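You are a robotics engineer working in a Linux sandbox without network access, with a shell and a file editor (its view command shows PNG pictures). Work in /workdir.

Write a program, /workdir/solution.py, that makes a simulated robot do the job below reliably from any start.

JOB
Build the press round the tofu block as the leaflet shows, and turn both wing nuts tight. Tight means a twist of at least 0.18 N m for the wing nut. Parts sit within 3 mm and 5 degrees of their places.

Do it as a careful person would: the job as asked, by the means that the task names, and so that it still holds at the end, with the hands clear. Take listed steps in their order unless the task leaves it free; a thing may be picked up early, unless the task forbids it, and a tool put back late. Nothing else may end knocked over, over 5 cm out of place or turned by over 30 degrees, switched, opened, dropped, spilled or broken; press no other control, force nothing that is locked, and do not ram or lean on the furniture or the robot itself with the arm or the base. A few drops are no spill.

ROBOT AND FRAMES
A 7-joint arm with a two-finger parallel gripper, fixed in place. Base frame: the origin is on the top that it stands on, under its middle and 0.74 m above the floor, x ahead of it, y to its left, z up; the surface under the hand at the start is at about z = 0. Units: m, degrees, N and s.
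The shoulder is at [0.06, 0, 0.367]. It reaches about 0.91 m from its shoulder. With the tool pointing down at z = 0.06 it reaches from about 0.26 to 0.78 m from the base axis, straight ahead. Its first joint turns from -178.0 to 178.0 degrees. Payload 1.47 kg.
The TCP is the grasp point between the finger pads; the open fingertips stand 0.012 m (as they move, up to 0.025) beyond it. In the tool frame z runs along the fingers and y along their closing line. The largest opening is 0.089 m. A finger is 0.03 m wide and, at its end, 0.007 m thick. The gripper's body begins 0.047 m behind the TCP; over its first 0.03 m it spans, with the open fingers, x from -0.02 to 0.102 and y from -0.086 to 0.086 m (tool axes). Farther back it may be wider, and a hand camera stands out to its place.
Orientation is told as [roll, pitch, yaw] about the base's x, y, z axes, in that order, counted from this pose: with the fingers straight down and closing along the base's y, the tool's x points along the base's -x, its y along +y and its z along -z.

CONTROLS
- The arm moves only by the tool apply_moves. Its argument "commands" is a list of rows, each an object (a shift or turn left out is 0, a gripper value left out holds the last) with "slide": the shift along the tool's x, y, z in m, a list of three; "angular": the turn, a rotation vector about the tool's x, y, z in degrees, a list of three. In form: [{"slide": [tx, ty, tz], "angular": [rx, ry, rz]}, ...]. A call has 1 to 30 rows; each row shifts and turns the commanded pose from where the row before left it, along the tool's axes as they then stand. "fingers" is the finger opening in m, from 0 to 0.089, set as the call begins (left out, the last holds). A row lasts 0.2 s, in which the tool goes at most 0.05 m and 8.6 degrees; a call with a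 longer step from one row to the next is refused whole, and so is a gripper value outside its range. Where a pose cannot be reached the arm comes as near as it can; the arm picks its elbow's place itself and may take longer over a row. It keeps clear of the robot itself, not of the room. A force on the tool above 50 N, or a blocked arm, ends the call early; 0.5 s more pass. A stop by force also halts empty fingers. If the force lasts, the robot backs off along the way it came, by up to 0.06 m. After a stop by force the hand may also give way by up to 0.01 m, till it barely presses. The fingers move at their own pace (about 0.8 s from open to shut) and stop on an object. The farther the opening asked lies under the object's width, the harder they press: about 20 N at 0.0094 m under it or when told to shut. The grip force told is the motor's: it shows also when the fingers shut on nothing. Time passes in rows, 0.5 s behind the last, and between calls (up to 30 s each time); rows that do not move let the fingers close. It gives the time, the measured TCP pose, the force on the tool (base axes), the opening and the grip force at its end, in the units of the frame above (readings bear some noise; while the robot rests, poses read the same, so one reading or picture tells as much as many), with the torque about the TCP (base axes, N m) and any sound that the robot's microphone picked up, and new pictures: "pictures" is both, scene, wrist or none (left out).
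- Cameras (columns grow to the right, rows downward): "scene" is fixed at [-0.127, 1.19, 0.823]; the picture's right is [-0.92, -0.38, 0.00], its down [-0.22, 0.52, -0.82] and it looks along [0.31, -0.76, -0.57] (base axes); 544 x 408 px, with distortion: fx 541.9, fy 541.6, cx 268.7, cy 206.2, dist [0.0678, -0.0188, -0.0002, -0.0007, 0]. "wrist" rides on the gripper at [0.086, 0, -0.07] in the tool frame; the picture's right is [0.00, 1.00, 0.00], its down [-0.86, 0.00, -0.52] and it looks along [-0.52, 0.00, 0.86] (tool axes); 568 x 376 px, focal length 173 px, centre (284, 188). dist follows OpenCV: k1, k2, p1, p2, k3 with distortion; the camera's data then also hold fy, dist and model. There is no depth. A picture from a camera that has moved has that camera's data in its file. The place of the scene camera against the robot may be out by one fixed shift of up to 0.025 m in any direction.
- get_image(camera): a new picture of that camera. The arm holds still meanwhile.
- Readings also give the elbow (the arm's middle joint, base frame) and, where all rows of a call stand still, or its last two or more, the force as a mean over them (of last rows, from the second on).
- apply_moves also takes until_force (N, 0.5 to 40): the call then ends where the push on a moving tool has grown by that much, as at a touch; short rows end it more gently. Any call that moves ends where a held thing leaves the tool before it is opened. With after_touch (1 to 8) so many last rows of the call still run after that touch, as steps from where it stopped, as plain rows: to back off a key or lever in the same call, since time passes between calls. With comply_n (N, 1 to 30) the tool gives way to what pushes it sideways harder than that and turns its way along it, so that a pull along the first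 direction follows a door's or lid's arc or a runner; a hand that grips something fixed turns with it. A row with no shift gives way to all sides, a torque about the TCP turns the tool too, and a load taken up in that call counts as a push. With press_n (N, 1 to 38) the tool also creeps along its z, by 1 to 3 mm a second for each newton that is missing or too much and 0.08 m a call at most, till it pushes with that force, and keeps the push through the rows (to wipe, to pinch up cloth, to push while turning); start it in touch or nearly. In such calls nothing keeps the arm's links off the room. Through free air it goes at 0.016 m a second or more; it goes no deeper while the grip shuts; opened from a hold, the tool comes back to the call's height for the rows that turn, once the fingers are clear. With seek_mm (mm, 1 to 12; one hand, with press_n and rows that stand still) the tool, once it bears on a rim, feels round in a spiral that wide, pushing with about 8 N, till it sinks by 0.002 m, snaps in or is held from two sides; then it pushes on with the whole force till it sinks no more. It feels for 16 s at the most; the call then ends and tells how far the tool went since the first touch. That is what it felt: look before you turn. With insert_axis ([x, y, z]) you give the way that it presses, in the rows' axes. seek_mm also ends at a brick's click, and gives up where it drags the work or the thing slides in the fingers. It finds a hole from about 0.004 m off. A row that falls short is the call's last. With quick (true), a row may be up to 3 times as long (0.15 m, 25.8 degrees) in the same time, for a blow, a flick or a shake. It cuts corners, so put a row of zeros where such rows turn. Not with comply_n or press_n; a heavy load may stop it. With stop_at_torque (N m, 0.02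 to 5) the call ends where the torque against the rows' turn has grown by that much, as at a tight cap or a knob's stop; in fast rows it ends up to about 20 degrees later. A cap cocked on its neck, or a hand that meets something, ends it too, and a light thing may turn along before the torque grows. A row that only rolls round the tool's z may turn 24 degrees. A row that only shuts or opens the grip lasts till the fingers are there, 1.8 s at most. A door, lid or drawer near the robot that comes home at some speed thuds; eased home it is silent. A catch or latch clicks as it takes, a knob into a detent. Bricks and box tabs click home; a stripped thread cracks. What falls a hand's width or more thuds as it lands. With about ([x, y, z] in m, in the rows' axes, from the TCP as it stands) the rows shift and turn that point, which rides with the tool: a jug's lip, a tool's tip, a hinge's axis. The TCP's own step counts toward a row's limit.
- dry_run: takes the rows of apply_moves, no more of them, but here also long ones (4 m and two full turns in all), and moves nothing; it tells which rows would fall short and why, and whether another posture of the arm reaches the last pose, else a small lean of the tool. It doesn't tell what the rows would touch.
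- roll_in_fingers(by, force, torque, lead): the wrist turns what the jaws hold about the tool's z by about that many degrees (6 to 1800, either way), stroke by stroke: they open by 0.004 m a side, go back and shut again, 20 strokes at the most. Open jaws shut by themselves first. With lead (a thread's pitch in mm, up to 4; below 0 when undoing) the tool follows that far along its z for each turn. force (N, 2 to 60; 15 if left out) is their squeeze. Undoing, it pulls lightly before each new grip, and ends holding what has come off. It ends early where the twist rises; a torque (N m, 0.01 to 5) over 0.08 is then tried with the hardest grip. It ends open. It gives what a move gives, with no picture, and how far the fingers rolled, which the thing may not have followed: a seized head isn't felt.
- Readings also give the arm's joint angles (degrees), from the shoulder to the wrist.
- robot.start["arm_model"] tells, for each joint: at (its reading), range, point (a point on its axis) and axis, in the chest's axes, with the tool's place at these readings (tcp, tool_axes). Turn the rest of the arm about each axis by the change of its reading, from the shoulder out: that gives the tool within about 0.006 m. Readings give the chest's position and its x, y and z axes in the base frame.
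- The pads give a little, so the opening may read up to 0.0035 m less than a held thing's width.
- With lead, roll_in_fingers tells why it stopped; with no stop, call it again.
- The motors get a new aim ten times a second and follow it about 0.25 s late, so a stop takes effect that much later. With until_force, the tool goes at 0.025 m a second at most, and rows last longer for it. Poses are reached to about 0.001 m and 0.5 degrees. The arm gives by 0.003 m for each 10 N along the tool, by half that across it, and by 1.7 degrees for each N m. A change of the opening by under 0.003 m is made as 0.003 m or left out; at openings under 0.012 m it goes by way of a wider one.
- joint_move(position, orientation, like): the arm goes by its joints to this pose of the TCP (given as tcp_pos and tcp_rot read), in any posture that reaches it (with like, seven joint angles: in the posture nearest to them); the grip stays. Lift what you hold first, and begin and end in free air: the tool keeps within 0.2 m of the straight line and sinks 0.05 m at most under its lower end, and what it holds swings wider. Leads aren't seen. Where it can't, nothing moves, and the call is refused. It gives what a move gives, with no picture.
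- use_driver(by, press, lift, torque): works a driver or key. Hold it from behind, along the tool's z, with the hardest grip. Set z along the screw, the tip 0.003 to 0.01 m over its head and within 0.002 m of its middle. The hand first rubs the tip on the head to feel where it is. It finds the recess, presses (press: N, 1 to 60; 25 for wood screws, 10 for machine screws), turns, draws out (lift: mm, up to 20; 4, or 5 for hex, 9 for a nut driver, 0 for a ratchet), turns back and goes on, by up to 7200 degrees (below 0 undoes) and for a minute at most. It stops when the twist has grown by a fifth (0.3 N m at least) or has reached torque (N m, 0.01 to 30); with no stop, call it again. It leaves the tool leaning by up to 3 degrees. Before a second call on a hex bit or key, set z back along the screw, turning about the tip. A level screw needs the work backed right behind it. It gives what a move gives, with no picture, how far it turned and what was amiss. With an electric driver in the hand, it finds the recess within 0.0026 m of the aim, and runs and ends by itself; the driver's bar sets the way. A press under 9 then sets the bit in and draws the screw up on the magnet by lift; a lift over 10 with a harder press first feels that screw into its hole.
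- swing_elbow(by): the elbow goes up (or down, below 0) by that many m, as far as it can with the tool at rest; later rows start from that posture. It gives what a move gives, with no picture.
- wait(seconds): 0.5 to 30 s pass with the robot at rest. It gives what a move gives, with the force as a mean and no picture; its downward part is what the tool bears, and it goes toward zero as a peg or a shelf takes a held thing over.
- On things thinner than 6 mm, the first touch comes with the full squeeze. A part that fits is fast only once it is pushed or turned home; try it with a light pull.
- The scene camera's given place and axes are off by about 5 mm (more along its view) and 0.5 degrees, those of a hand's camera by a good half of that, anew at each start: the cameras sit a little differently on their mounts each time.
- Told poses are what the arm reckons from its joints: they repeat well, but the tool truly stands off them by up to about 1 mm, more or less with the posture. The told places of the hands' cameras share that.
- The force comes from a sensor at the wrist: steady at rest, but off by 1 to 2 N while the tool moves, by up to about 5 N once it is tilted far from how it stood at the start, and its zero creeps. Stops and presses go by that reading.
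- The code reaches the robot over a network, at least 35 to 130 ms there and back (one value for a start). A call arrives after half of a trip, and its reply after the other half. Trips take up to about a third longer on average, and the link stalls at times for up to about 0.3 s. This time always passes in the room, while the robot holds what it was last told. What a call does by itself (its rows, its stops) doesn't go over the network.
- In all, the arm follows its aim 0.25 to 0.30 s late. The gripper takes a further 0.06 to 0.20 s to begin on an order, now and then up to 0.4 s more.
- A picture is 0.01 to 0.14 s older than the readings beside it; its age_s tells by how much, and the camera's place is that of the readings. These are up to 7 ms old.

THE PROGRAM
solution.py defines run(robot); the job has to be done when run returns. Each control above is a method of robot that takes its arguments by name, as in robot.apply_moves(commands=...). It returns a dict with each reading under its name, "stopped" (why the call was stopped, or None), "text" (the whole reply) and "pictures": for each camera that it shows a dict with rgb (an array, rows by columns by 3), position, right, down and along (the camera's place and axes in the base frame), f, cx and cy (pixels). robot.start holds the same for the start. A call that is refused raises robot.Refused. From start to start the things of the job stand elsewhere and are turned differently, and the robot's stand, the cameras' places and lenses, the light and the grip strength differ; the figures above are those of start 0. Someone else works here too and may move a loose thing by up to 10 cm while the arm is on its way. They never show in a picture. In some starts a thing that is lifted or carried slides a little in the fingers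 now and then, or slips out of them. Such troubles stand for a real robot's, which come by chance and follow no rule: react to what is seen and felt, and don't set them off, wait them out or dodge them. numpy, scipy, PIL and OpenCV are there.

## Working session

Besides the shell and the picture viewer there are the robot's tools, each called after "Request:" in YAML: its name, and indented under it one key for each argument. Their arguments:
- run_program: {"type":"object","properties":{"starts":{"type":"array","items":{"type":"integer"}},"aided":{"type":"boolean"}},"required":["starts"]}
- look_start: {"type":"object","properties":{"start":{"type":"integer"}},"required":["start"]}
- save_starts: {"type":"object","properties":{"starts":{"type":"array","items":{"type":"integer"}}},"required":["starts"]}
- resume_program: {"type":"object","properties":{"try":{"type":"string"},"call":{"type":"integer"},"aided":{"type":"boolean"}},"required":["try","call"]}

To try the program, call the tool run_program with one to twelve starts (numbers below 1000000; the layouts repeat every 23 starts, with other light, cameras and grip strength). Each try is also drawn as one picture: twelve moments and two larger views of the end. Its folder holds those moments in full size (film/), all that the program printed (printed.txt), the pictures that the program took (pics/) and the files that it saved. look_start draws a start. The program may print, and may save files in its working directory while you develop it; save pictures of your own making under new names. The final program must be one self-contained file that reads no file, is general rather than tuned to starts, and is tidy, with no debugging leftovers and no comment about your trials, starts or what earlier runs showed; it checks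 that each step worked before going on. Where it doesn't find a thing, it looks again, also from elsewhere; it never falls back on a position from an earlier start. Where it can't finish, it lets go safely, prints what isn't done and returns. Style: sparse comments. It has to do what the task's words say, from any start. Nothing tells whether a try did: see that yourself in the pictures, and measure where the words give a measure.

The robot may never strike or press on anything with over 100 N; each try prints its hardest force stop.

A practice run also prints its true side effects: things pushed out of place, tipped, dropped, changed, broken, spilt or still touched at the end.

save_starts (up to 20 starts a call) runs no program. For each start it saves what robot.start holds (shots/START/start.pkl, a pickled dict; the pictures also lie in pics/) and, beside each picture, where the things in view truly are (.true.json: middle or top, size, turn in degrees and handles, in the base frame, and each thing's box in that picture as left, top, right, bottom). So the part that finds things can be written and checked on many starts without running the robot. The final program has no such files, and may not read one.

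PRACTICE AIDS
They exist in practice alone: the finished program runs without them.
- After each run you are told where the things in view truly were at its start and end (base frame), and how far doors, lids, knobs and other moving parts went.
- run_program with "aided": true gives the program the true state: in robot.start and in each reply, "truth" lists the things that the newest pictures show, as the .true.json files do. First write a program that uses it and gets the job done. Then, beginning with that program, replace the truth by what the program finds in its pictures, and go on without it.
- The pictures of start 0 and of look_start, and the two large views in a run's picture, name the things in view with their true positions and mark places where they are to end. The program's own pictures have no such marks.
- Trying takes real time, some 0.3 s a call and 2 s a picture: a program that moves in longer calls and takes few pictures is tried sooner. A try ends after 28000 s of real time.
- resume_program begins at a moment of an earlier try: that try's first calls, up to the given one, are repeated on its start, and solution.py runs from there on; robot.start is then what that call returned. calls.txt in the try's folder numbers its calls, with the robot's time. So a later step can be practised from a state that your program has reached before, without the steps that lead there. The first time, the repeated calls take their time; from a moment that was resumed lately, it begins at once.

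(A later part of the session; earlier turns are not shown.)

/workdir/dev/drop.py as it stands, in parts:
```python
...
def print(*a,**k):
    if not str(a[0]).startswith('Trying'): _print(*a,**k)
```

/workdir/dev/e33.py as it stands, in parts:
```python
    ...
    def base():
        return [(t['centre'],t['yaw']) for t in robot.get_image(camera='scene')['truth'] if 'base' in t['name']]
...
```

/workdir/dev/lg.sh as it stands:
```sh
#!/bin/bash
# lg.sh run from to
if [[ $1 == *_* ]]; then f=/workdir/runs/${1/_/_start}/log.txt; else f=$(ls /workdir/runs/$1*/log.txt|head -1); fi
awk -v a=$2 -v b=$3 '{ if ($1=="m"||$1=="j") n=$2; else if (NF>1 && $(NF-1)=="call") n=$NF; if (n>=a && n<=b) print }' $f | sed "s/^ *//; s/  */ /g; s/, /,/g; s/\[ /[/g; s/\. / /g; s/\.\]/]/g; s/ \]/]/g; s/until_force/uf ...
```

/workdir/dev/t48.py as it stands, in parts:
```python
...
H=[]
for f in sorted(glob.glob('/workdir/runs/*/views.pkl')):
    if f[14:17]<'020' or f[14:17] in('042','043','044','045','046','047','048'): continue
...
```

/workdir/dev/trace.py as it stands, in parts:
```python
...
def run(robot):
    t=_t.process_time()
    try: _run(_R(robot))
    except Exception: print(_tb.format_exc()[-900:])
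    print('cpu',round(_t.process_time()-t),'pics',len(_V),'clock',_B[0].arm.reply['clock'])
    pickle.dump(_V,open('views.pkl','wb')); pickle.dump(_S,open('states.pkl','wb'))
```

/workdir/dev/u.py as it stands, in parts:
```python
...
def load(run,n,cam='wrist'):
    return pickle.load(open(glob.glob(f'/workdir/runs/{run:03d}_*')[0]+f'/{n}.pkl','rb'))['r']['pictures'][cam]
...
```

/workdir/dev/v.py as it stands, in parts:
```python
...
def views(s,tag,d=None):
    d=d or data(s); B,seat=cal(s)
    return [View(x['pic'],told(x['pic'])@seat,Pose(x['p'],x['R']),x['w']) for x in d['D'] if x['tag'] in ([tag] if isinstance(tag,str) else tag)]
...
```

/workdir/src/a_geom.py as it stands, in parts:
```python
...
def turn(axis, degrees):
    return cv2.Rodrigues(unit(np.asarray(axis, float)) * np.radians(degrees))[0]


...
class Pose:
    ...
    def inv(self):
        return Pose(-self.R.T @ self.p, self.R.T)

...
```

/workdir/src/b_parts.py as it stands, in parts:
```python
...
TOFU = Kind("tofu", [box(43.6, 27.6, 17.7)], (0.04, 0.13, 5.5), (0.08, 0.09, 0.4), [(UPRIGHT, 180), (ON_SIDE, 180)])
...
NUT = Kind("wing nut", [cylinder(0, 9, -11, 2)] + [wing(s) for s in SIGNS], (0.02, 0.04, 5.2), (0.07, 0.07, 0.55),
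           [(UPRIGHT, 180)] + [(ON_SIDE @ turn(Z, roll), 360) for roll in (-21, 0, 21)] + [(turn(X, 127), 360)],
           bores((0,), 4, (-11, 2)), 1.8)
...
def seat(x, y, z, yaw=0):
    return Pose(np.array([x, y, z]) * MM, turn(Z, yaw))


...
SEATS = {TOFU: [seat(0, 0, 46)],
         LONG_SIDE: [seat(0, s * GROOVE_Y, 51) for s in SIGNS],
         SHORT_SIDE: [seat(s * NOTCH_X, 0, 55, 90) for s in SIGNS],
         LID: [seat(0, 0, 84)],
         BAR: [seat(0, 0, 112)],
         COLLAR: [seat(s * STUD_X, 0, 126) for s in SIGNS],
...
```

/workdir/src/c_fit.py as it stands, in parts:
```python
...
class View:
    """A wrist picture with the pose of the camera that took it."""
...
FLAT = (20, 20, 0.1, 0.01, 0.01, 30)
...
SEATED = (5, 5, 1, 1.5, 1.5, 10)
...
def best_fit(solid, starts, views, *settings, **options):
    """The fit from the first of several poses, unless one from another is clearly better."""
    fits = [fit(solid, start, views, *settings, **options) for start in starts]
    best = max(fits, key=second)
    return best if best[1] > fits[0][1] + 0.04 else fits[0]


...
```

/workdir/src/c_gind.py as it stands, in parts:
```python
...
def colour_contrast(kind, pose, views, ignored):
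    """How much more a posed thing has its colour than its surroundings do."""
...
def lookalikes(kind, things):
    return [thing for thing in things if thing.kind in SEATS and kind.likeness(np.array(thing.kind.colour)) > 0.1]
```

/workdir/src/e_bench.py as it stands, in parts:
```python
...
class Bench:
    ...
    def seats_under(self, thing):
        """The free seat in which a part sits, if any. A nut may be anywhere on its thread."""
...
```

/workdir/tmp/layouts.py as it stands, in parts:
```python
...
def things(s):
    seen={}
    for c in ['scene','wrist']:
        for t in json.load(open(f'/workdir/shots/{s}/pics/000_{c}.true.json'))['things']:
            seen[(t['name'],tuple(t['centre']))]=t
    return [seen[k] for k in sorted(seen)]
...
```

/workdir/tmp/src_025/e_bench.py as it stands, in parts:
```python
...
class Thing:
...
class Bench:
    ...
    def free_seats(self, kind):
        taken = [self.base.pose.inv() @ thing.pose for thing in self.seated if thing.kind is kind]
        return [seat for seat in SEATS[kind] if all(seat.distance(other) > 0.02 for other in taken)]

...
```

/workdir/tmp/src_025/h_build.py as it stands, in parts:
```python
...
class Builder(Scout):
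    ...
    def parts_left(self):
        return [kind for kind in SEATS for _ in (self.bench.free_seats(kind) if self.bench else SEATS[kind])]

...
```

```bash
cd /workdir; dev/lg.sh 052_3 452 520 170 | grep -v "travel\|look_at\|^j \|> find\|> approach\|! approach\|track_base\|> reach\|> attempt\|> look_r\|> recover" | cut -c1-165 | head -44; grep "> push" runs/052_start3/log.txt | cut -c1-70 | tail -10
```

```text
m 452 2 [0.1 -0.1 6] {fingers: 0.054} [423.3 -82.2 60.2] [0.2,-0.1,92.6] w 52.6 g 0.1 F [0.5,-0.3,0.8] T [0.07,0.07,-0.01] 
m 453 12 [0 0 22.3] {uf: 4} [423.6 -82.3 37.6] [0.2,-0.1,92.6] w 52.6 g 0.0 F [0.5,-0.3,0.9] T [0.06,0.08,-0.01] 
> take wing nut [423.1 -82 21] rpy [-0 -0 -177.1]  call 453
m 454 1 [0 0 0] {fingers: 0.028} [423.6 -82.3 37.6] [0.2,-0.1,93.1] w 41.8 g 28.1 F [0.5,-0.2,1.0] T [0.04,0.08,-0.02] 
m 455 5 [0 0 -16] {uf: 15} [423.1 -82.4 53.2] [0.2,-0.1,93.1] w 41.8 g 27.7 F [0.4,-0.5,0.0] T [0.09,0.06,-0.03] 
= inspect_grip 0.6687 vs grasp [-0.6 -0.4 0.3] rpy [-0.2 0.1 -0.4] TRUE d [0.6 -1 -0.2] yaw -177.0 tilt 1 v86
> line_up [-98 0 143] rpy [0 0 -75] call 456
m 457 5 [0 0 -73.8] {} [423.2 -82 127.6] [0.0,0.0,93.0] w 41.8 g 28.1 F [0.4,-0.2,0.3] T [0.04,0.07,-0.02] 
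m 458 6 [0 0 -85] {} [423.3 -81.6 210.8] [0.0,0.0,93.1] w 28.4 g 0.2 F [0.6,0.0,0.5] T [0.02,0.1,-0.01] stopped in row 6: the held thing left the tool; the commande 
! line_up Lost("the wing nut isnt in the fingers")
! attempt Lost("the wing nut isnt in the fingers")
m 459 1 [0 0 0] {fingers: 0.054} [423.4 -81.8 210.5] [0.0,0.0,93.0] w 54.4 g 0.0 F [0.7,-0.3,0.4] T [0.06,0.1,-0.02] 
m 460 1 [0 0 0] {fingers: 0.089} [423.4 -81.8 210.5] [0.0,0.0,93.0] w 88.9 g 0.0 F [0.4,-0.3,0.6] T [0.07,0.07,-0.02] 
wing nut [367.1 -89.4 21.8] rpy [176.8 -4.3 -173.6]
m 466 4 [0 0 79.2] {fingers: 0.0} [406.4 -85.5 117.9] [0.0,0.0,-83.5] w 0.0 g 21.6 F [0.4,-0.1,0.4] T [0.04,0.06,-0.01] 
= recognise 0.681 wing nut [366.5 -90.1 21.1] rpy [-179.8 0.4 -174] TRUE d [-1.5 -1.1 0.1] yaw 6.0 tilt 180 v89
m 468 10 [-0.8 0.2 49.4] {uf: 6} [406.9 -85.9 68.7] [0.0,0.0,-84.0] w 0.0 g 22.0 F [0.7,-0.4,0.4] T [0.08,0.11,-0.02] 
= recognise 0.5832 wing nut [366.6 -90.6 21.1] rpy [-178.8 0.1 -172.8] TRUE d [-1.4 -1.6 0.1] yaw 6.0 tilt 180 v90
> push wing nut [366.6 -90.6 21.1] rpy [-178.8 0.1 -172.8]  call 469
m 470 2 [0.3 0 6] {fingers: 0.0} [406.8 -85.9 62.6] [0.0,0.0,-83.0] w 0.0 g 21.7 F [0.5,0.1,0.8] T [0.02,0.08,-0.01] 
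m 471 13 [0 0 25.7] {uf: 4} [407.1 -85.8 36.8] [0.0,0.0,-83.0] w 0.0 g 22.0 F [0.4,-0.3,0.7] T [0.07,0.06,-0.01] 
m 472 10 [0 0 7] {uf: 3} [407.1 -85.9 34.6] [0.0,0.0,-83.0] w 0.0 g 21.5 F [0.9,-0.2,0.5] T [0.06,0.14,-0.02] stopped in row 5 F
m 473 1 [0 0 -1] {} [407.1 -85.7 35.5] [0.0,-0.1,-83.0] w 0.0 g 21.7 F [0.7,0.0,0.5] T [0.04,0.11,-0.02] 
m 474 13 [0 -38.5 0] {uf: 5} [368.7 -89.9 35.6] [0.0,0.0,-83.0] w 0.0 g 21.9 F [0.9,-0.5,0.5] T [0.1,0.15,-0.02] 
m 475 3 [0 8 0] {uf: 5} [376.4 -89.7 35.3] [0.0,-0.1,-83.0] w 0.0 g 21.6 F [0.4,0.1,0.2] T [0.01,0.06,-0.02] 
m 476 10 [0 0 -173.6] {} [376 -89.4 208.5] [0.1,-0.1,-83.0] w 0.0 g 22.0 F [0.4,-0.1,0.5] T [0.04,0.07,-0.03] 
m 477 1 [0 0 0] {fingers: 0.089} [376.2 -89.5 208.7] [0.1,0.0,-83.0] w 88.9 g 0.1 F [0.4,-0.1,0.7] T [0.04,0.06,-0.02] 
wing nut [336.9 -92.7 21.2] rpy [178.8 0.5 6.2]
m 483 5 [0 0 80.4] {fingers: 0.0} [296.3 -96.9 115.9] [0.1,-0.3,96.2] w 0.0 g 22.9 F [0.9,0.1,0.5] T [0.03,0.13,-0.02] 
= recognise 0.6647 wing nut [337.2 -92.6 21.1] rpy [180 -0.3 5] v93
m 485 10 [-0.9 -0.5 48.2] {uf: 6} [297.1 -95.6 68.1] [0.1,0.2,95.2] w 0.0 g 22.6 F [0.8,-0.2,0.5] T [0.07,0.13,-0.02] 
= recognise 0.5807 wing nut [337.2 -92.3 21.3] rpy [179.8 0.4 4.9] v94
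> push wing nut [337.2 -92.3 21.3] rpy [179.8 0.4 4.9]  call 486
m 487 2 [-0.4 0.2 6] {fingers: 0.0} [296.3 -95.9 62.1] [0.1,0.2,95.2] w 0.0 g 22.5 F [0.5,-0.4,0.4] T [0.1,0.1,-0.02] 
m 488 13 [0 0 25.7] {uf: 4} [296.8 -95.6 36.8] [0.1,0.1,94.7] w 0.0 g 22.4 F [0.6,0.0,0.4] T [0.03,0.09,-0.01] 
m 489 10 [0 0 7] {uf: 3} [297.5 -96 34.5] [0.1,0.1,94.7] w 0.0 g 22.8 F [-0.3,1.5,7.6] T [0.24,0.14,0.02] stopped in row 6 F
m 490 1 [0 0 -1] {} [297.1 -95.7 35.5] [0.1,0.1,94.7] w 0.0 g 22.8 F [0.4,0.1,0.3] T [0.02,0.08,-0.02] 
m 491 13 [0 -38.5 0] {uf: 5} [335.2 -92.1 35] [0.1,0.1,94.7] w 0.0 g 22.7 F [0.3,-0.5,0.8] T [0.11,0.06,-0.02] 
m 492 3 [0 8 0] {uf: 5} [327.3 -93.2 34.9] [0.1,0.1,94.7] w 0.0 g 23.2 F [0.6,-0.1,0.6] T [0.06,0.11,-0.02] 
m 493 10 [0 0 -173.8] {} [327.3 -93 209.1] [0.1,0.2,94.7] w 0.0 g 22.6 F [0.7,-0.3,0.1] T [0.08,0.11,-0.03] 
m 494 1 [0 0 0] {fingers: 0.089} [327.4 -93 209] [0.1,0.1,94.7] w 88.9 g 0.1 F [0.6,-0.1,0.1] T [0.06,0.1,-0.03] 
wing nut [367.8 -92.4 21.1] rpy [177.6 0.5 3.4]
m 500 5 [0 0 80.2] {fingers: 0.0} [327.8 -95.2 116.7] [0.3,-0.2,93.3] w 0.0 g 22.6 F [0.6,-0.4,0.5] T [0.09,0.09,-0.02] 
= recognise 0.6516 wing nut [368.2 -91.3 21.1] rpy [179.6 -0.3 2.4] v97
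  > push wing nut [429.  -93.5  21.2] rpy [-179.4   -0.4  179.2] . cal
  > push wing nut [398.7 -92.1  21.3] rpy [178.9  -0.9  -2. ] . call 5
  > push wing nut [429.7 -90.2  21.3] rpy [ 179.    -0.6 -179.7] . cal
  > push wing nut [399.5 -99.5  20.4] rpy [-148.5    1.4 -177.5] . cal
  > push wing nut [ 368.4 -107.3   21.1] rpy [-179.6   -0.2 -166. ] . 
  > push wing nut [ 337.7 -113.5   21.2] rpy [-179.8    0.2 -166.9] . 
  > push wing nut [ 308.1 -118.1   21.2] rpy [-179.5    0.3   11.1] . 
  > push wing nut [ 338.5 -114.6   21.4] rpy [ 179.3   -0.9 -169.3] . 
  > push wing nut [ 311.7 -129.    21.4] rpy [142.9 -14.2   7.4] . cal
  > push wing nut [ 336.3 -111.9   21.2] rpy [-179.2   -0.5 -155.9] . 
```

```bash
cd /workdir; for r in 052_start9 052_start5 052_start6 052_start14; do grep -B2 -A4 "> start_thread" runs/$r/log.txt | grep -v "^--\|> start\|> screw\|fingers\|> insert" | sed -E 's/ +/ /g; s/\[ /[/g' | awk '{print}' | sed -E "s/^ m ([0-9]+) [0-9]+ \[[^]]*\] (\{[^}]*\}) t [0-9.]+ (\[[^]]*\]) .*F (\[[^]]*\]) T \[[^]]*\](.{0,19}).*/\1 \2 \3 \4\5/; s/'until_force'/uf/; s/stopped in//" | cut -c1-90 | ( [ $r = 052_start9 ] && cat || grep "uf: 2.5" ); done; grep "inspect_grip\|track_base" runs/052_start9/log.txt | tail -17 | cut -c1-150
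```

```text
353 {} [310.2 394.8 175.7] [0.6, -1.4, -0.4] 
354 {uf: 3.5} [310.3 395.3 167.4] [-0.3, -1.1, -0.3]  row 12:
355 {'press_n': 3} [310.8 395.5 167.1] [-1.5, -2.0, 3.4] 
356 {uf: 2.5} [310.8 395.5 167.1] [-0.5, -0.9, 0.8]  row 3: 
357 {uf: 2.5} [310.8 395.5 167.1] [-0.2, -1.0, 0.6]  row 4: 
473 {} [256. 207.7 183.6] [-0.4, -1.6, 0.6] 
474 {uf: 3.5} [255.8 207.6 176.9] [-0.4, -1.9, 1.1]  row 11:
475 {'press_n': 3} [255.9 207.2 176.7] [-0.3, -2.4, 1.0] 
476 {uf: 2.5} [256.1 207.2 179.9] [0.0, -2.0, 0.3] 
 ! start_thread Failed("the wing nut didn't take the thread")
 ! attempt Failed("the wing nut didn't take the thread")
504 {} [255.1 207.5 174.8] [-0.4, -1.6, 0.5] 
505 {uf: 3.5} [254.3 206.9 167. ] [-0.5, -1.7, 0.7]  row 13:
506 {'press_n': 3} [255.7 208.4 166.9] [-0.3, -2.3, 3.7] 
507 {uf: 2.5} [255.6 208.6 168.7] [-0.1, -1.6, 0.0] 
 ! start_thread Failed("the wing nut didn't take the thread")
 ! attempt Failed("the wing nut didn't take the thread")
533 {} [255.6 208.1 174.7] [-0.1, -1.7, 0.4] 
534 {uf: 3.5} [255.7 208.4 168.2] [-0.1, -1.3, 0.9]  row 12:
535 {'press_n': 3} [256.3 207.5 167.3] [0.5, -6.3, 3.2] 
536 {uf: 2.5} [256.4 207.4 167.3] [-0.5, -4.7, 2.3]  row 3: 
537 {uf: 2.5} [256.3 207.5 167.2] [-0.1, -4.7, 2.0]  row 3: 
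306 {uf: 2.5} [383.6 -322.8 165.8] [0.6, 0.1, 0.3]  row 3: 
307 {uf: 2.5} [383.6 -322.8 165.8] [0.1, 0.0, -0.1]  row 4: 
454 {uf: 2.5} [188.6 -315.4 166.1] [-0.3, -0.1, 0.2]  row 2: 
455 {uf: 2.5} [188.6 -315.4 166.1] [-0.2, -0.4, 0.2]  row 2: 
378 {uf: 2.5} [398.7 255.6 166. ] [-1.4, -0.7, -0.1]  row 2: 
379 {uf: 2.5} [398.7 255.6 166. ] [-1.0, -0.3, -0.1]  row 2: 
509 {uf: 2.5} [212.2 314.7 166.2] [-1.5, -0.4, -0.3]  row 3: 
510 {uf: 2.5} [212.2 314.8 166.2] [-1.1, -0.4, -0.3]  row 4: 
393 {uf: 2.5} [465.8 65.5 166.8] [1.4, -0.7, -0.1]  row 2: 
394 {uf: 2.5} [465.7 65.6 166.8] [0.7, 0.0, 0.0]  row 2: 
543 {uf: 2.5} [343.6 -87.6 175.8] [0.0, -0.2, -0.5]  row 6: 
544 {uf: 2.5} [343.6 -87.6 175.8] [0.0, -0.1, -0.6]  row 4: 
   = inspect_grip 0.6707 vs grasp [ 0.2 -0.  -0.4] rpy [0.1 0.1 0. ]  TRUE d [-0.3  0.8 -0.4] yaw 164.0 tilt 0 v90
   = inspect_grip 0.703 vs grasp [0.2 0.1 0.6] rpy [ 0.3  0.1 -0. ]  TRUE d [-0.4 -1.1  0.3] yaw -32.0 tilt 0 v91
   = track_base 0.6336 [283.5 301.6  -0. ] rpy [-0.   0.  73.8]  TRUE d [  0.5   0.6 -70. ] yaw -106.0 tilt 0
   = inspect_grip 0.7182 vs grasp [0.1 0.1 0.4] rpy [ 0.2  0.2 -0.2]  TRUE d [-0.8 -0.4 -0.1] yaw -32.0 tilt 0 v92
   = track_base 0.6438 [283.5 301.4  -0. ] rpy [-0.   0.  73.7]  TRUE d [  0.5   0.4 -70. ] yaw -106.0 tilt 0
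   = inspect_grip 0.7262 vs grasp [ 0.2  0.1 -2.2] rpy [-0.1  0.2 -0.3]  TRUE d [-0.7  0.2 -1.8] yaw -165.0 tilt 4 v93
   = inspect_grip 0.6111 vs grasp [ 0.3 -0.3 -0.2] rpy [ 0.2 -0.1 -0.1]  TRUE d [-0.5  0.8  0.1] yaw -165.0 tilt 1 v96
   = inspect_grip 0.547 vs grasp [ 0.9 -0.2  0.7] rpy [ 0.5 -0.1 -0.1]  TRUE d [ 0.4 -0.7 -0. ] yaw 41.0 tilt 4 v97
   = track_base 0.5839 [283.4 301.6  -0. ] rpy [-0.   0.  73.6]  TRUE d [  0.4   0.6 -70. ] yaw -106.0 tilt 0
   = inspect_grip 0.5583 vs grasp [ 1.5 -0.2  1. ] rpy [ 0.9 -0.2 -0.2]  TRUE d [ 0.1 -0.6  0.9] yaw 41.0 tilt 4 v98
   = track_base 0.5869 [283.4 302.   -0. ] rpy [-0.   0.  73.6]  TRUE d [  0.4   1.  -70. ] yaw -106.0 tilt 0
   = inspect_grip 0.659 vs grasp [ 1.1 -0.1  0.3] rpy [ 0.5 -0.2 -0.2]  TRUE d [ 0.3  0.2 -0.5] yaw -48.0 tilt 6 v99
   = inspect_grip 0.6651 vs grasp [ 0.2 -0.3 -0.4] rpy [ 0.5  0.2 -0.1]  TRUE d [-0.5 -0.2 -0.3] yaw -47.0 tilt 1 v102
   = inspect_grip 0.6304 vs grasp [ 0.4 -0.2  0.2] rpy [ 0.9  0.3 -0.3]  TRUE d [0.5 0.3 0.1] yaw 26.0 tilt 0 v103
   = track_base 0.6913 [283.4 301.9  -0. ] rpy [-0.   0.  73.7]  TRUE d [ -0.6   0.9 -70. ] yaw -106.0 tilt 0
   = inspect_grip 0.6569 vs grasp [ 0.2 -0.2 -0.2] rpy [ 1.2  0.3 -0.5]  TRUE d [ 0.2 -0.2 -0.2] yaw 27.0 tilt 1 v104
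   = track_base 0.657 [283.5 301.8  -0. ] rpy [-0.   0.  73.7]  TRUE d [ -0.5   0.8 -70. ] yaw -106.0 tilt 0
```

```bash
cd /workdir; F='travel\|look_at\|^j \|> find\|> approach\|! approach\|> reach\|> attempt\|> look_r\|> recover'; dev/lg.sh 052_14 194 239 170 | grep -v "$F" | cut -c1-160 | head -42; echo; dev/lg.sh 052_10 300 327 170 | grep -v "$F" | cut -c1-160;  echo; dev/lg.sh 052_6 200 208 170 | grep -v "$F" | cut -c1-160
```

```text
m 194 6 [-22 0.1 -82.1] {} [22.1 -291.4 233.1] [0.0,-14.9,47.8] w 27.9 g 24.8 F [0.0,0.0,-1.0] T [0.0,0.0,0.01] 
m 196 3 [18.1 0 70.7] {} [408.7 -8.5 159.1] [-0.1,-14.3,-129.8] w 27.9 g 24.5 F [0.1,0.2,-1.1] T [-0.04,0.0,0.0] 
= inspect_grip 0.8815 vs grasp [0.9 -0.5 -0.4] rpy [-0.2 0.2 0] TRUE d [-1.2 -0.9 0.4] yaw 50.0 tilt 1 v52
= track_base 0.7004 [407.6 -10.7 -0.1] rpy [0 0 50.3] TRUE d [-0.4 0.3 -70.1] yaw -130.0 tilt 0
m 198 1 [3.3 1.1 9.5] {} [409.9 -8 148.7] [0.0,-15.1,-129.8] w 27.9 g 25.1 F [0.2,0.4,-0.9] T [-0.06,0.01,0.01] 
m 199 3 [3.4 0 12.6] {uf: 5} [410.2 -9.2 135.9] [0.0,-15.1,-129.8] w 27.9 g 25.4 F [0.1,0.2,-1.2] T [-0.04,0.01,0.0] 
= inspect_grip 0.7575 vs grasp [0.9 -0.1 -1] rpy [0 0.3 0.2] TRUE d [-0.7 -1.2 -0.4] yaw 50.0 tilt 0 v53
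= track_base 0.6741 [407.8 -10.8 -0.1] rpy [0 0 50.3] TRUE d [-0.2 0.2 -70.1] yaw -130.0 tilt 0
> insert [0 0 84] rpy [0 0 180] call 200
m 201 1 [0.1 -0.1 -0.2] {} [410.2 -9.1 136] [0.0,-15.1,-129.8] w 27.9 g 25.0 F [0.1,0.3,-1.1] T [-0.06,0.01,0.0] 
m 202 13 [2.6 0 9.4] {uf: 3.5} [409.9 -8.6 126.4] [-0.2,-15.4,-129.7] w 27.9 g 24.7 F [0.4,0.1,-1.1] T [-0.04,0.06,-0.01] 
m 203 9 [3.2 0 11.8] {uf: 3.5} [410.1 -8.6 114.1] [-0.2,-15.4,-129.7] w 27.9 g 25.3 F [0.2,0.3,-1.1] T [-0.06,0.02,0.01] 
m 204 14 [2.9 0 10.5] {uf: 3.5} [410.5 -8.8 110.4] [-0.2,-15.4,-129.8] w 27.9 g 24.3 F [-0.1,-0.1,0.2] T [-0.04,-0.03,0.0] stopped in row 7 F
m 205 1 [0 0 0] {fingers: 0.04} [410.5 -8.8 110.4] [-0.2,-15.4,-129.8] w 39.9 g 0.1 F [0.1,0.3,-0.2] T [-0.06,0.0,0.01] 
m 206 4 [-9.3 0 -33.7] {} [409.2 -8.7 145.3] [-0.2,-15.4,-129.8] w 39.9 g 0.1 F [0.3,0.0,-0.6] T [-0.03,0.04,-0.01] 
m 208 5 [-17.7 0 -64.3] {} [409.3 -8.5 212.3] [-0.2,-15.4,-129.8] w 39.9 g 0.1 F [0.4,0.3,-0.3] T [-0.06,0.04,-0.01] 
= track_base 0.7693 [407.3 -11 -0] rpy [0 0 50.3] TRUE d [-0.7 -0 -70] yaw -130.0 tilt 0
= track_base 0.7728 [407.6 -10.4 -0.1] rpy [0 0 50.3] TRUE d [-0.4 0.6 -70.1] yaw -130.0 tilt 0
! confirm Failed("the lid doesnt sit right")
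! attempt Failed("the lid doesnt sit right")
m 213 1 [0 0 0] {fingers: 0.089} [384.1 37.2 220.4] [0.2,0.2,108.3] w 88.8 g 0.2 F [0.3,0.1,-0.4] T [-0.01,0.03,0.0] 
bar [274.1 -387.1 18] rpy [-0 -0 131.2]
collar [135.9 -240.8 16] rpy [-0 -0 0.9]
collar [310.8 -135 16] rpy [-0 0 1.1]
wing nut [76.6 -341.3 19] rpy [91.1 6.7 35.3]
wing nut [137.4 -426.9 9.1] rpy [92.8 17.8 -96.3]
lid [409.7 -9.6 85.7] rpy [-0.7 -0.7 49.9]
m 219 1 [-0.1 -0.1 7.5] {fingers: 0.04} [409.2 -9.3 190.5] [0.7,0.8,-130.0] w 39.7 g 0.0 F [0.1,0.3,-0.3] T [-0.04,0.01,0.01] 
= recognise 0.7446 lid [411.3 -7.8 88.8] rpy [-2 -0.5 50.4] TRUE d [2.3 2.2 4.8] yaw 50.0 tilt 0 v59
m 221 9 [2.1 -1.9 44.1] {uf: 6} [410.2 -7.3 146.2] [2.0,0.1,-129.4] w 39.7 g 0.0 F [0.0,0.1,-0.2] T [-0.01,-0.02,0.01] 
= recognise 0.7903 lid [410.8 -8.6 86.4] rpy [-0.5 0 50.2] TRUE d [1.8 1.4 2.4] yaw 50.0 tilt 0 v60
m 223 2 [-0.8 1.1 6] {fingers: 0.04} [410.5 -8.6 140.6] [0.3,-0.2,-129.9] w 39.7 g 0.0 F [0.1,0.1,-0.4] T [-0.02,0.01,0.01] 
m 224 14 [0 0 27.2] {uf: 4} [410.7 -8.5 113.1] [0.3,-0.2,-129.9] w 39.7 g 0.0 F [0.2,0.1,-0.5] T [-0.02,0.02,0.01] 
> take lid [410.8 -8.6 86.4] rpy [-0.5 0 50.2]  call 224
m 225 1 [0 0 0] {fingers: 0.012} [410.7 -8.5 113.2] [0.3,-0.2,-129.9] w 27.9 g 24.7 F [0.0,0.0,-0.4] T [-0.02,0.03,0.01] 
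m 226 5 [0 0.1 -16] {uf: 15} [410.6 -8.3 129.2] [0.3,-0.2,-130.0] w 27.9 g 25.2 F [0.2,0.1,-1.2] T [-0.01,0.02,0.0] 
= inspect_grip 0.7737 vs grasp [-2.6 0.5 -2.7] rpy [0.2 1.5 0.1] TRUE d [-0.4 -0.1 -0.1] yaw 50.0 tilt 0 v61
> line_up [0 0 84] rpy [0 0 0] call 227
m 228 3 [0 0.2 -21.6] {} [410.8 -8.4 150.7] [0.4,-0.2,-129.9] w 27.9 g 25.2 F [0.2,0.1,-1.3] T [-0.01,0.03,0.0] 
= inspect_grip 0.7967 vs grasp [-3.2 0.7 -3.2] rpy [0.1 -0.8 0.1] TRUE d [-0.8 -0.2 0.1] yaw 50.0 tilt 2 v62
= track_base 0.7055 [407.3 -11.4 -0.1] rpy [0 0 50.3] TRUE d [-0.7 -0.4 -70.1] yaw -130.0 tilt 0
m 231 1 [0.6 0.5 10] {} [410.4 -9.2 151.3] [0.0,-0.7,-130.0] w 27.9 g 25.1 F [-0.2,0.2,-1.1] T [-0.04,-0.02,0.01] 

m 300 5 [-12.9 0 -73] {} [384.1 -173.8 127.4] [-0.2,-10.0,77.7] w 29.9 g 27.8 F [0.5,-0.1,-0.7] T [0.01,0.07,-0.02] 
= inspect_grip 0.8734 vs grasp [0.3 0.1 -3.6] rpy [0 -0.3 -0] TRUE d [-0.8 -0.2 -0.5] yaw -172.0 tilt 0 v72
= track_base 0.6762 [337.7 165.9 -0] rpy [-0 0 7.8] TRUE d [0.7 -0.1 -70] yaw -172.0 tilt 0
m 303 1 [1.5 -0.3 9.9] {} [339.7 165.8 187.2] [0.2,-9.7,-172.3] w 29.9 g 28.1 F [0.3,-0.4,-0.6] T [0.06,0.05,-0.03] 
m 304 2 [1.6 0 9] {uf: 5} [340.4 166.6 177.9] [0.2,-9.7,-172.3] w 29.9 g 27.8 F [0.5,-0.3,-0.5] T [0.05,0.06,-0.03] 
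= inspect_grip 0.7844 vs grasp [-0 0.3 -3.3] rpy [0 -0.4 -0] TRUE d [-0.4 -0.1 0.1] yaw -172.0 tilt 0 v73
= track_base 0.6666 [337.8 165.8 -0] rpy [-0 0 7.8] TRUE d [0.8 -0.2 -70] yaw -172.0 tilt 0
> insert [0 0 112] rpy [0 0 180] call 305
m 306 1 [-0.2 -0.2 0.2] {} [340.5 166.6 178.2] [0.2,-9.6,-172.3] w 29.9 g 27.6 F [0.5,-0.3,-0.4] T [0.05,0.06,-0.03] 
m 307 13 [1.7 0 10.2] {uf: 3.5} [339.9 165.9 167.5] [0.2,-9.6,-172.3] w 29.9 g 28.3 F [0.5,-0.2,-0.3] T [0.04,0.05,-0.03] 
m 308 20 [5 0 29.3] {uf: 3.5} [340 166 138] [0.2,-9.6,-172.3] w 29.9 g 28.0 F [0.4,-0.3,-0.3] T [0.05,0.04,-0.02] 
m 309 14 [1.9 0 11] {uf: 3.5} [339.8 166.1 134.8] [0.1,-9.7,-172.3] w 29.9 g 27.9 F [0.5,-0.4,0.7] T [0.03,0.12,-0.01] stopped in row 7 F
m 310 1 [0 0 0] {fingers: 0.044} [339.8 166.1 134.7] [0.1,-9.8,-172.3] w 43.9 g 0.0 F [0.4,-0.2,0.3] T [0.04,0.05,-0.02] 
m 311 4 [-5.9 0 -34.5] {} [340.4 166.3 170.1] [0.1,-9.7,-172.3] w 43.9 g 0.0 F [0.4,-0.2,0.0] T [0.03,0.05,-0.02] 
m 313 4 [-6.8 0 -40.3] {} [339.6 166.4 211.1] [0.1,-9.7,-172.3] w 43.9 g 0.1 F [0.6,-0.3,-0.1] T [0.06,0.08,-0.04] 
= track_base 0.6506 [337.2 166 -0.1] rpy [-0 0 7.7] TRUE d [0.2 -0 -70.1] yaw -172.0 tilt 0
= track_base 0.6577 [337.7 165.6 -0] rpy [-0 0 7.7] TRUE d [0.7 -0.4 -70] yaw -172.0 tilt 0
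! confirm Failed("the bar doesnt sit right")
! attempt Failed("the bar doesnt sit right")
m 318 1 [0 0 0] {fingers: 0.089} [313.4 205.3 219.7] [0.1,0.2,140.9] w 88.7 g 0.1 F [0.7,-0.4,0.3] T [0.07,0.1,-0.02] 
collar [492.7 -76.7 6] rpy [-0 -0 -2.5]
collar [319.2 19 16] rpy [-0 0 -0.8]
wing nut [270.4 -183.5 19] rpy [86.1 -2.4 -148.8]
wing nut [452.9 -197.4 19.1] rpy [90.3 -2.1 7.4]
bar [338.1 165.6 112] rpy [0.2 0 7.7]
m 324 1 [0 0 0] {fingers: 0.054} [338.1 165.9 197.3] [0.2,-0.2,-172.1] w 53.7 g 0.0 F [0.5,-0.5,0.4] T [0.07,0.07,-0.02] 
m 325 4 [0 0 -35] {} [337.5 165.8 232.2] [0.1,-0.2,-172.2] w 53.7 g 0.0 F [0.2,-0.3,-0.1] T [0.05,0.04,-0.03] 
= track_base 0.6523 [337.5 165.5 -0.1] rpy [-0 0 7.8] TRUE d [0.5 -0.5 -70.1] yaw -172.0 tilt 0
= confirm 0.4523 [0.6 0.1 112.5] rpy [-0.2 -0.1 0] TRUE d [0.1 -0.3 0.4] yaw -172.0 tilt 0 v80

m 201 1 [-2.7 -1.7 0] {} [235.2 -111.3 210.1] [0.2,0.1,179.9] w 20.0 g 0.1 F [-0.3,0.0,-0.2] T [0.01,-0.04,0.0] 
m 202 5 [-17.3 -11 81.7] {fingers: 0.07} [217.7 -99.8 128.1] [0.1,0.0,179.9] w 69.5 g 0.1 F [0.0,-0.1,-0.2] T [0.0,-0.01,0.0] 
= recognise 0.612 lid [217.8 -100.3 30.1] rpy [0 -0 90] TRUE d [-0.2 -0.3 0.1] yaw -90.0 tilt 0 v56
m 204 10 [0.3 -0.1 48] {uf: 6} [217.6 -100.1 80.4] [0.0,-0.1,179.9] w 69.5 g 0.2 F [0.0,-0.3,-0.1] T [0.05,0.01,-0.01] 
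= recognise 0.6329 lid [217.5 -100.1 30.4] rpy [0 0 89.9] TRUE d [-0.5 -0.1 0.4] yaw -90.0 tilt 0 v57
m 206 2 [-0.3 -0.1 6] {fingers: 0.07} [216.9 -100.3 74.5] [0.0,-0.1,179.9] w 69.5 g 0.1 F [-0.2,-0.3,0.1] T [0.05,-0.03,-0.01] 
m 207 11 [0 0 20.6] {uf: 4} [217.2 -100.3 62] [0.0,-0.1,179.9] w 69.5 g 0.1 F [-0.5,0.0,0.0] T [0.0,-0.07,-0.01] 
! reach_for Failed("the fingers didnt get down to the lid")
! attempt Failed("the fingers didnt get down to the lid")
m 208 8 [17.2 11.1 -141.5] {} [234.4 -111 203.1] [0.1,0.0,179.9] w 69.5 g 0.1 F [-0.5,-0.1,-0.5] T [0.02,-0.08,-0.01] 
```

```bash
cd /workdir; grep "track_base" runs/052_start14/log.txt | awk '{print $4,$5,$6,$10,$11}' | uniq | tail -12 | tr '\n' ';'; echo; dev/lg.sh 052_14 394 470 170 | grep "^m" | awk '{print}' | sed -E 's/^m ([0-9]+) [0-9]+ \[[^]]*\] (\{[^}]*\}) (\[[^]]*\]).* F (\[[^]]*\]) T (\[[^]]*\]).*/\1 \2 \3 \4 \5/' | grep -v "{} .*xx" | grep "torque\|0.0}" | head -24 | cut -c1-100
```

```text
[407.3 -11.4 -0.1] 0. 50.3];[407.1 -11.3 -0.1] 0. 50.4];[407. -11.3 -0. 0. 0.;[407. -11.6 -0. 0. 0.;[407.1 -12.1 -0. 0. 0.;[406.8 -12. -0. 0. 0.;[407.7 -10.7 0. 0. 0.;[407.5 -10.3 0. 0. 0.;[404.6 -12. -0. 0. 0.;[404.9 -11.7 -0. 0. 0.;[404.5 -9.1 -0. 0. 0.;[404.5 -9. -0. 0. 0.;
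398 {fingers: 0.0} [465.5 67.1 178.1] [-0.1,0.1,0.0] [-0.06,0.04,0.0]
399 {stop_at_torque: 0.08} [466.2 66.7 177.7] [4.7,0.6,-0.2] [-0.01,0.09,0.03]
400 {stop_at_torque: 0.08} [465.2 65.9 177.7] [2.0,-2.3,-0.3] [-0.01,0.06,0.03]
404 {fingers: 0.0} [465 66.5 177.1] [-0.3,-0.1,-0.3] [-0.05,0.09,0.01]
405 {stop_at_torque: 0.08} [464 67.2 176.7] [-3.7,0.9,1.1] [-0.02,0.03,0.03]
406 {stop_at_torque: 0.08} [464.6 67.9 176.5] [-3.9,2.2,1.2] [0.0,0.17,0.04]
410 {fingers: 0.0} [464.9 66 177.1] [1.7,1.0,-0.3] [-0.01,-0.02,0.0]
411 {stop_at_torque: 0.08} [463.6 67.4 176.4] [-2.4,3.8,1.0] [0.03,0.18,0.04]
412 {stop_at_torque: 0.08} [464.5 68.1 176.4] [0.4,4.7,-0.3] [0.14,0.08,0.03]
416 {fingers: 0.0} [464.6 66.8 176.1] [0.2,0.3,-0.3] [-0.05,0.05,-0.03]
417 {stop_at_torque: 0.08} [464.3 66.9 175.7] [-0.6,3.6,-0.3] [-0.02,0.06,0.04]
418 {stop_at_torque: 0.08} [464.9 67.2 175.3] [-0.4,3.5,-0.3] [-0.04,0.0,0.04]
422 {fingers: 0.0} [464.7 67 175.1] [0.6,0.2,-0.5] [0.01,0.01,0.01]
423 {stop_at_torque: 0.08} [464.6 67.1 174.4] [-0.3,2.4,-0.3] [0.01,0.05,0.03]
424 {stop_at_torque: 0.08} [464.7 67.1 174.2] [-0.1,1.2,-0.3] [-0.06,0.03,0.01]
428 {fingers: 0.0} [464.9 66.6 174.3] [0.8,0.1,-0.2] [0.0,0.03,0.0]
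429 {stop_at_torque: 0.08} [464.1 67.1 173.9] [-0.3,2.4,-0.4] [0.01,0.08,0.04]
430 {stop_at_torque: 0.08} [464.4 67.4 173.8] [-0.1,3.0,-0.2] [0.05,0.05,0.04]
434 {fingers: 0.0} [464.6 67 173.8] [0.0,0.0,-0.4] [-0.02,0.03,0.0]
435 {stop_at_torque: 0.08} [464.7 66.9 173.4] [0.1,0.3,-0.3] [-0.04,0.03,0.02]
436 {stop_at_torque: 0.08} [464.9 67.2 173.2] [0.2,0.4,-0.3] [0.0,0.07,-0.01]
440 {fingers: 0.0} [465 67.1 173.1] [-0.2,0.2,-0.5] [-0.04,0.03,0.02]
441 {stop_at_torque: 0.08} [464.8 67.3 172.7] [0.2,0.5,-0.1] [-0.03,0.07,0.01]
442 {stop_at_torque: 0.08} [464.9 67.4 172.3] [0.1,0.1,-0.1] [-0.02,0.03,0.02]
```

```bash
cd /workdir/dev; export OMP_NUM_THREADS=1 OPENBLAS_NUM_THREADS=1; cat > t51.py <<'E'
from st import *
import re,collections
def mk(x): return View(dict(rgb=cv2.imdecode(x['png'],1),f=x['f'],cx=x['c'][0],cy=x['c'][1]),Pose(*x['cam']),Pose(*x['tool']),x['w'])
K={k.name:k for k in SEATS}; R=collections.defaultdict(list)
for f in sorted(glob.glob('/workdir/runs/*/views.pkl')):
    if f[14:17]<'030' or '042'<=f[14:17]<='048': continue
    V=pickle.load(open(f,'rb')); L=open(f.replace('views.pkl','log.txt')).read()
    for i in map(int,re.findall(r'= confirm .* v(\d+)',L)):
        st=V[i]['after']; b=Bench(Pose(st[0][1],st[0][2])); view=mk(V[i])
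        th=[Thing(K[n],Pose(p,r)) for n,p,r,_ in st[1:]]
        for t in th:
            if b.seats_under(t): b.seated.append(t)
        if not b.seated: continue
        last=b.seated.pop(); seat=b.seats_under(last)[0]
        def sc(kind,seat):
            pose,e=best_fit(kind,[b.base.pose@seat@Pose(R=turn(Z,a)) for a in (range(0,180,20) if kind is NUT else [0])],[view],b.things(),FLAT if kind is TOFU else SEATED,(5,3,2,2))
            d=((b.base.pose@seat).inv()@pose).p*1000
            return e,colour_contrast(kind,pose,[view],lookalikes(kind,b.things())),np.linalg.norm(d[:2]),d[2]
        R[last.kind.name,1].append(sc(last.kind,seat)); b.seated.append(last)
        if b.parts_left(): k=b.parts_left()[0]; R[k.name,0].append(sc(k,b.free_seats(k)[0]))
for k in sorted(R): a=np.array(R[k]); q=lambda c:np.percentile(a[:,c],[0,10,50,90,100]).round(2); print(k,len(a),'edge',q(0),'con',q(1),*(('xy',q(2)[2:],'z',q(3)[::2]) if k[1] else ()))
E
python3 t51.py
```

```text
('bar', 0) 16 edge [0.14 0.17 0.21 0.29 0.3 ] con [-0.1  -0.06 -0.    0.05  0.1 ]
('bar', 1) 16 edge [0.65 0.76 0.83 0.86 0.87] con [0.11 0.14 0.24 0.33 0.36] xy [0.57 0.97 2.12] z [-1.21 -0.58  0.31]
('collar', 0) 32 edge [0.2  0.23 0.29 0.47 0.58] con [-0.01  0.    0.02  0.05  0.1 ]
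('collar', 1) 31 edge [0.63 0.65 0.75 0.82 0.89] con [0.17 0.3  0.5  0.58 0.59] xy [0.69 1.05 1.74] z [-0.39  0.12  0.83]
('lid', 0) 16 edge [0.3  0.31 0.37 0.45 0.46] con [-0.    0.04  0.09  0.12  0.33]
('lid', 1) 16 edge [0.59 0.64 0.73 0.82 0.91] con [0.29 0.43 0.54 0.68 0.73] xy [1.07 1.39 1.71] z [-1.18 -0.15  1.88]
('long side', 0) 42 edge [0.11 0.14 0.23 0.35 0.51] con [-0.08 -0.05 -0.01 -0.    0.01]
('long side', 1) 41 edge [0.76 0.84 0.87 0.9  0.91] con [0.25 0.39 0.52 0.64 0.66] xy [0.58 1.13 1.8 ] z [-0.65  0.    1.15]
('short side', 0) 36 edge [0.21 0.25 0.37 0.53 0.64] con [-0.01 -0.01  0.    0.02  0.04]
('short side', 1) 32 edge [0.71 0.75 0.82 0.86 0.9 ] con [0.1  0.12 0.25 0.51 0.56] xy [0.69 1.19 1.85] z [-0.59  0.05  1.05]
('tofu', 1) 21 edge [0.57 0.65 0.79 0.87 0.89] con [0.4  0.48 0.71 0.83 0.85] xy [0.77 1.28 1.49] z [-0.29 -0.    0.15]
('wing nut', 0) 30 edge [0.   0.   0.25 0.32 0.38] con [0.   0.   0.18 0.26 0.33]
('wing nut', 1) 30 edge [0.57 0.62 0.74 0.82 0.83] con [0.19 0.34 0.45 0.58 0.64] xy [0.87 1.62 2.54] z [-0.14  0.09  0.46]
```

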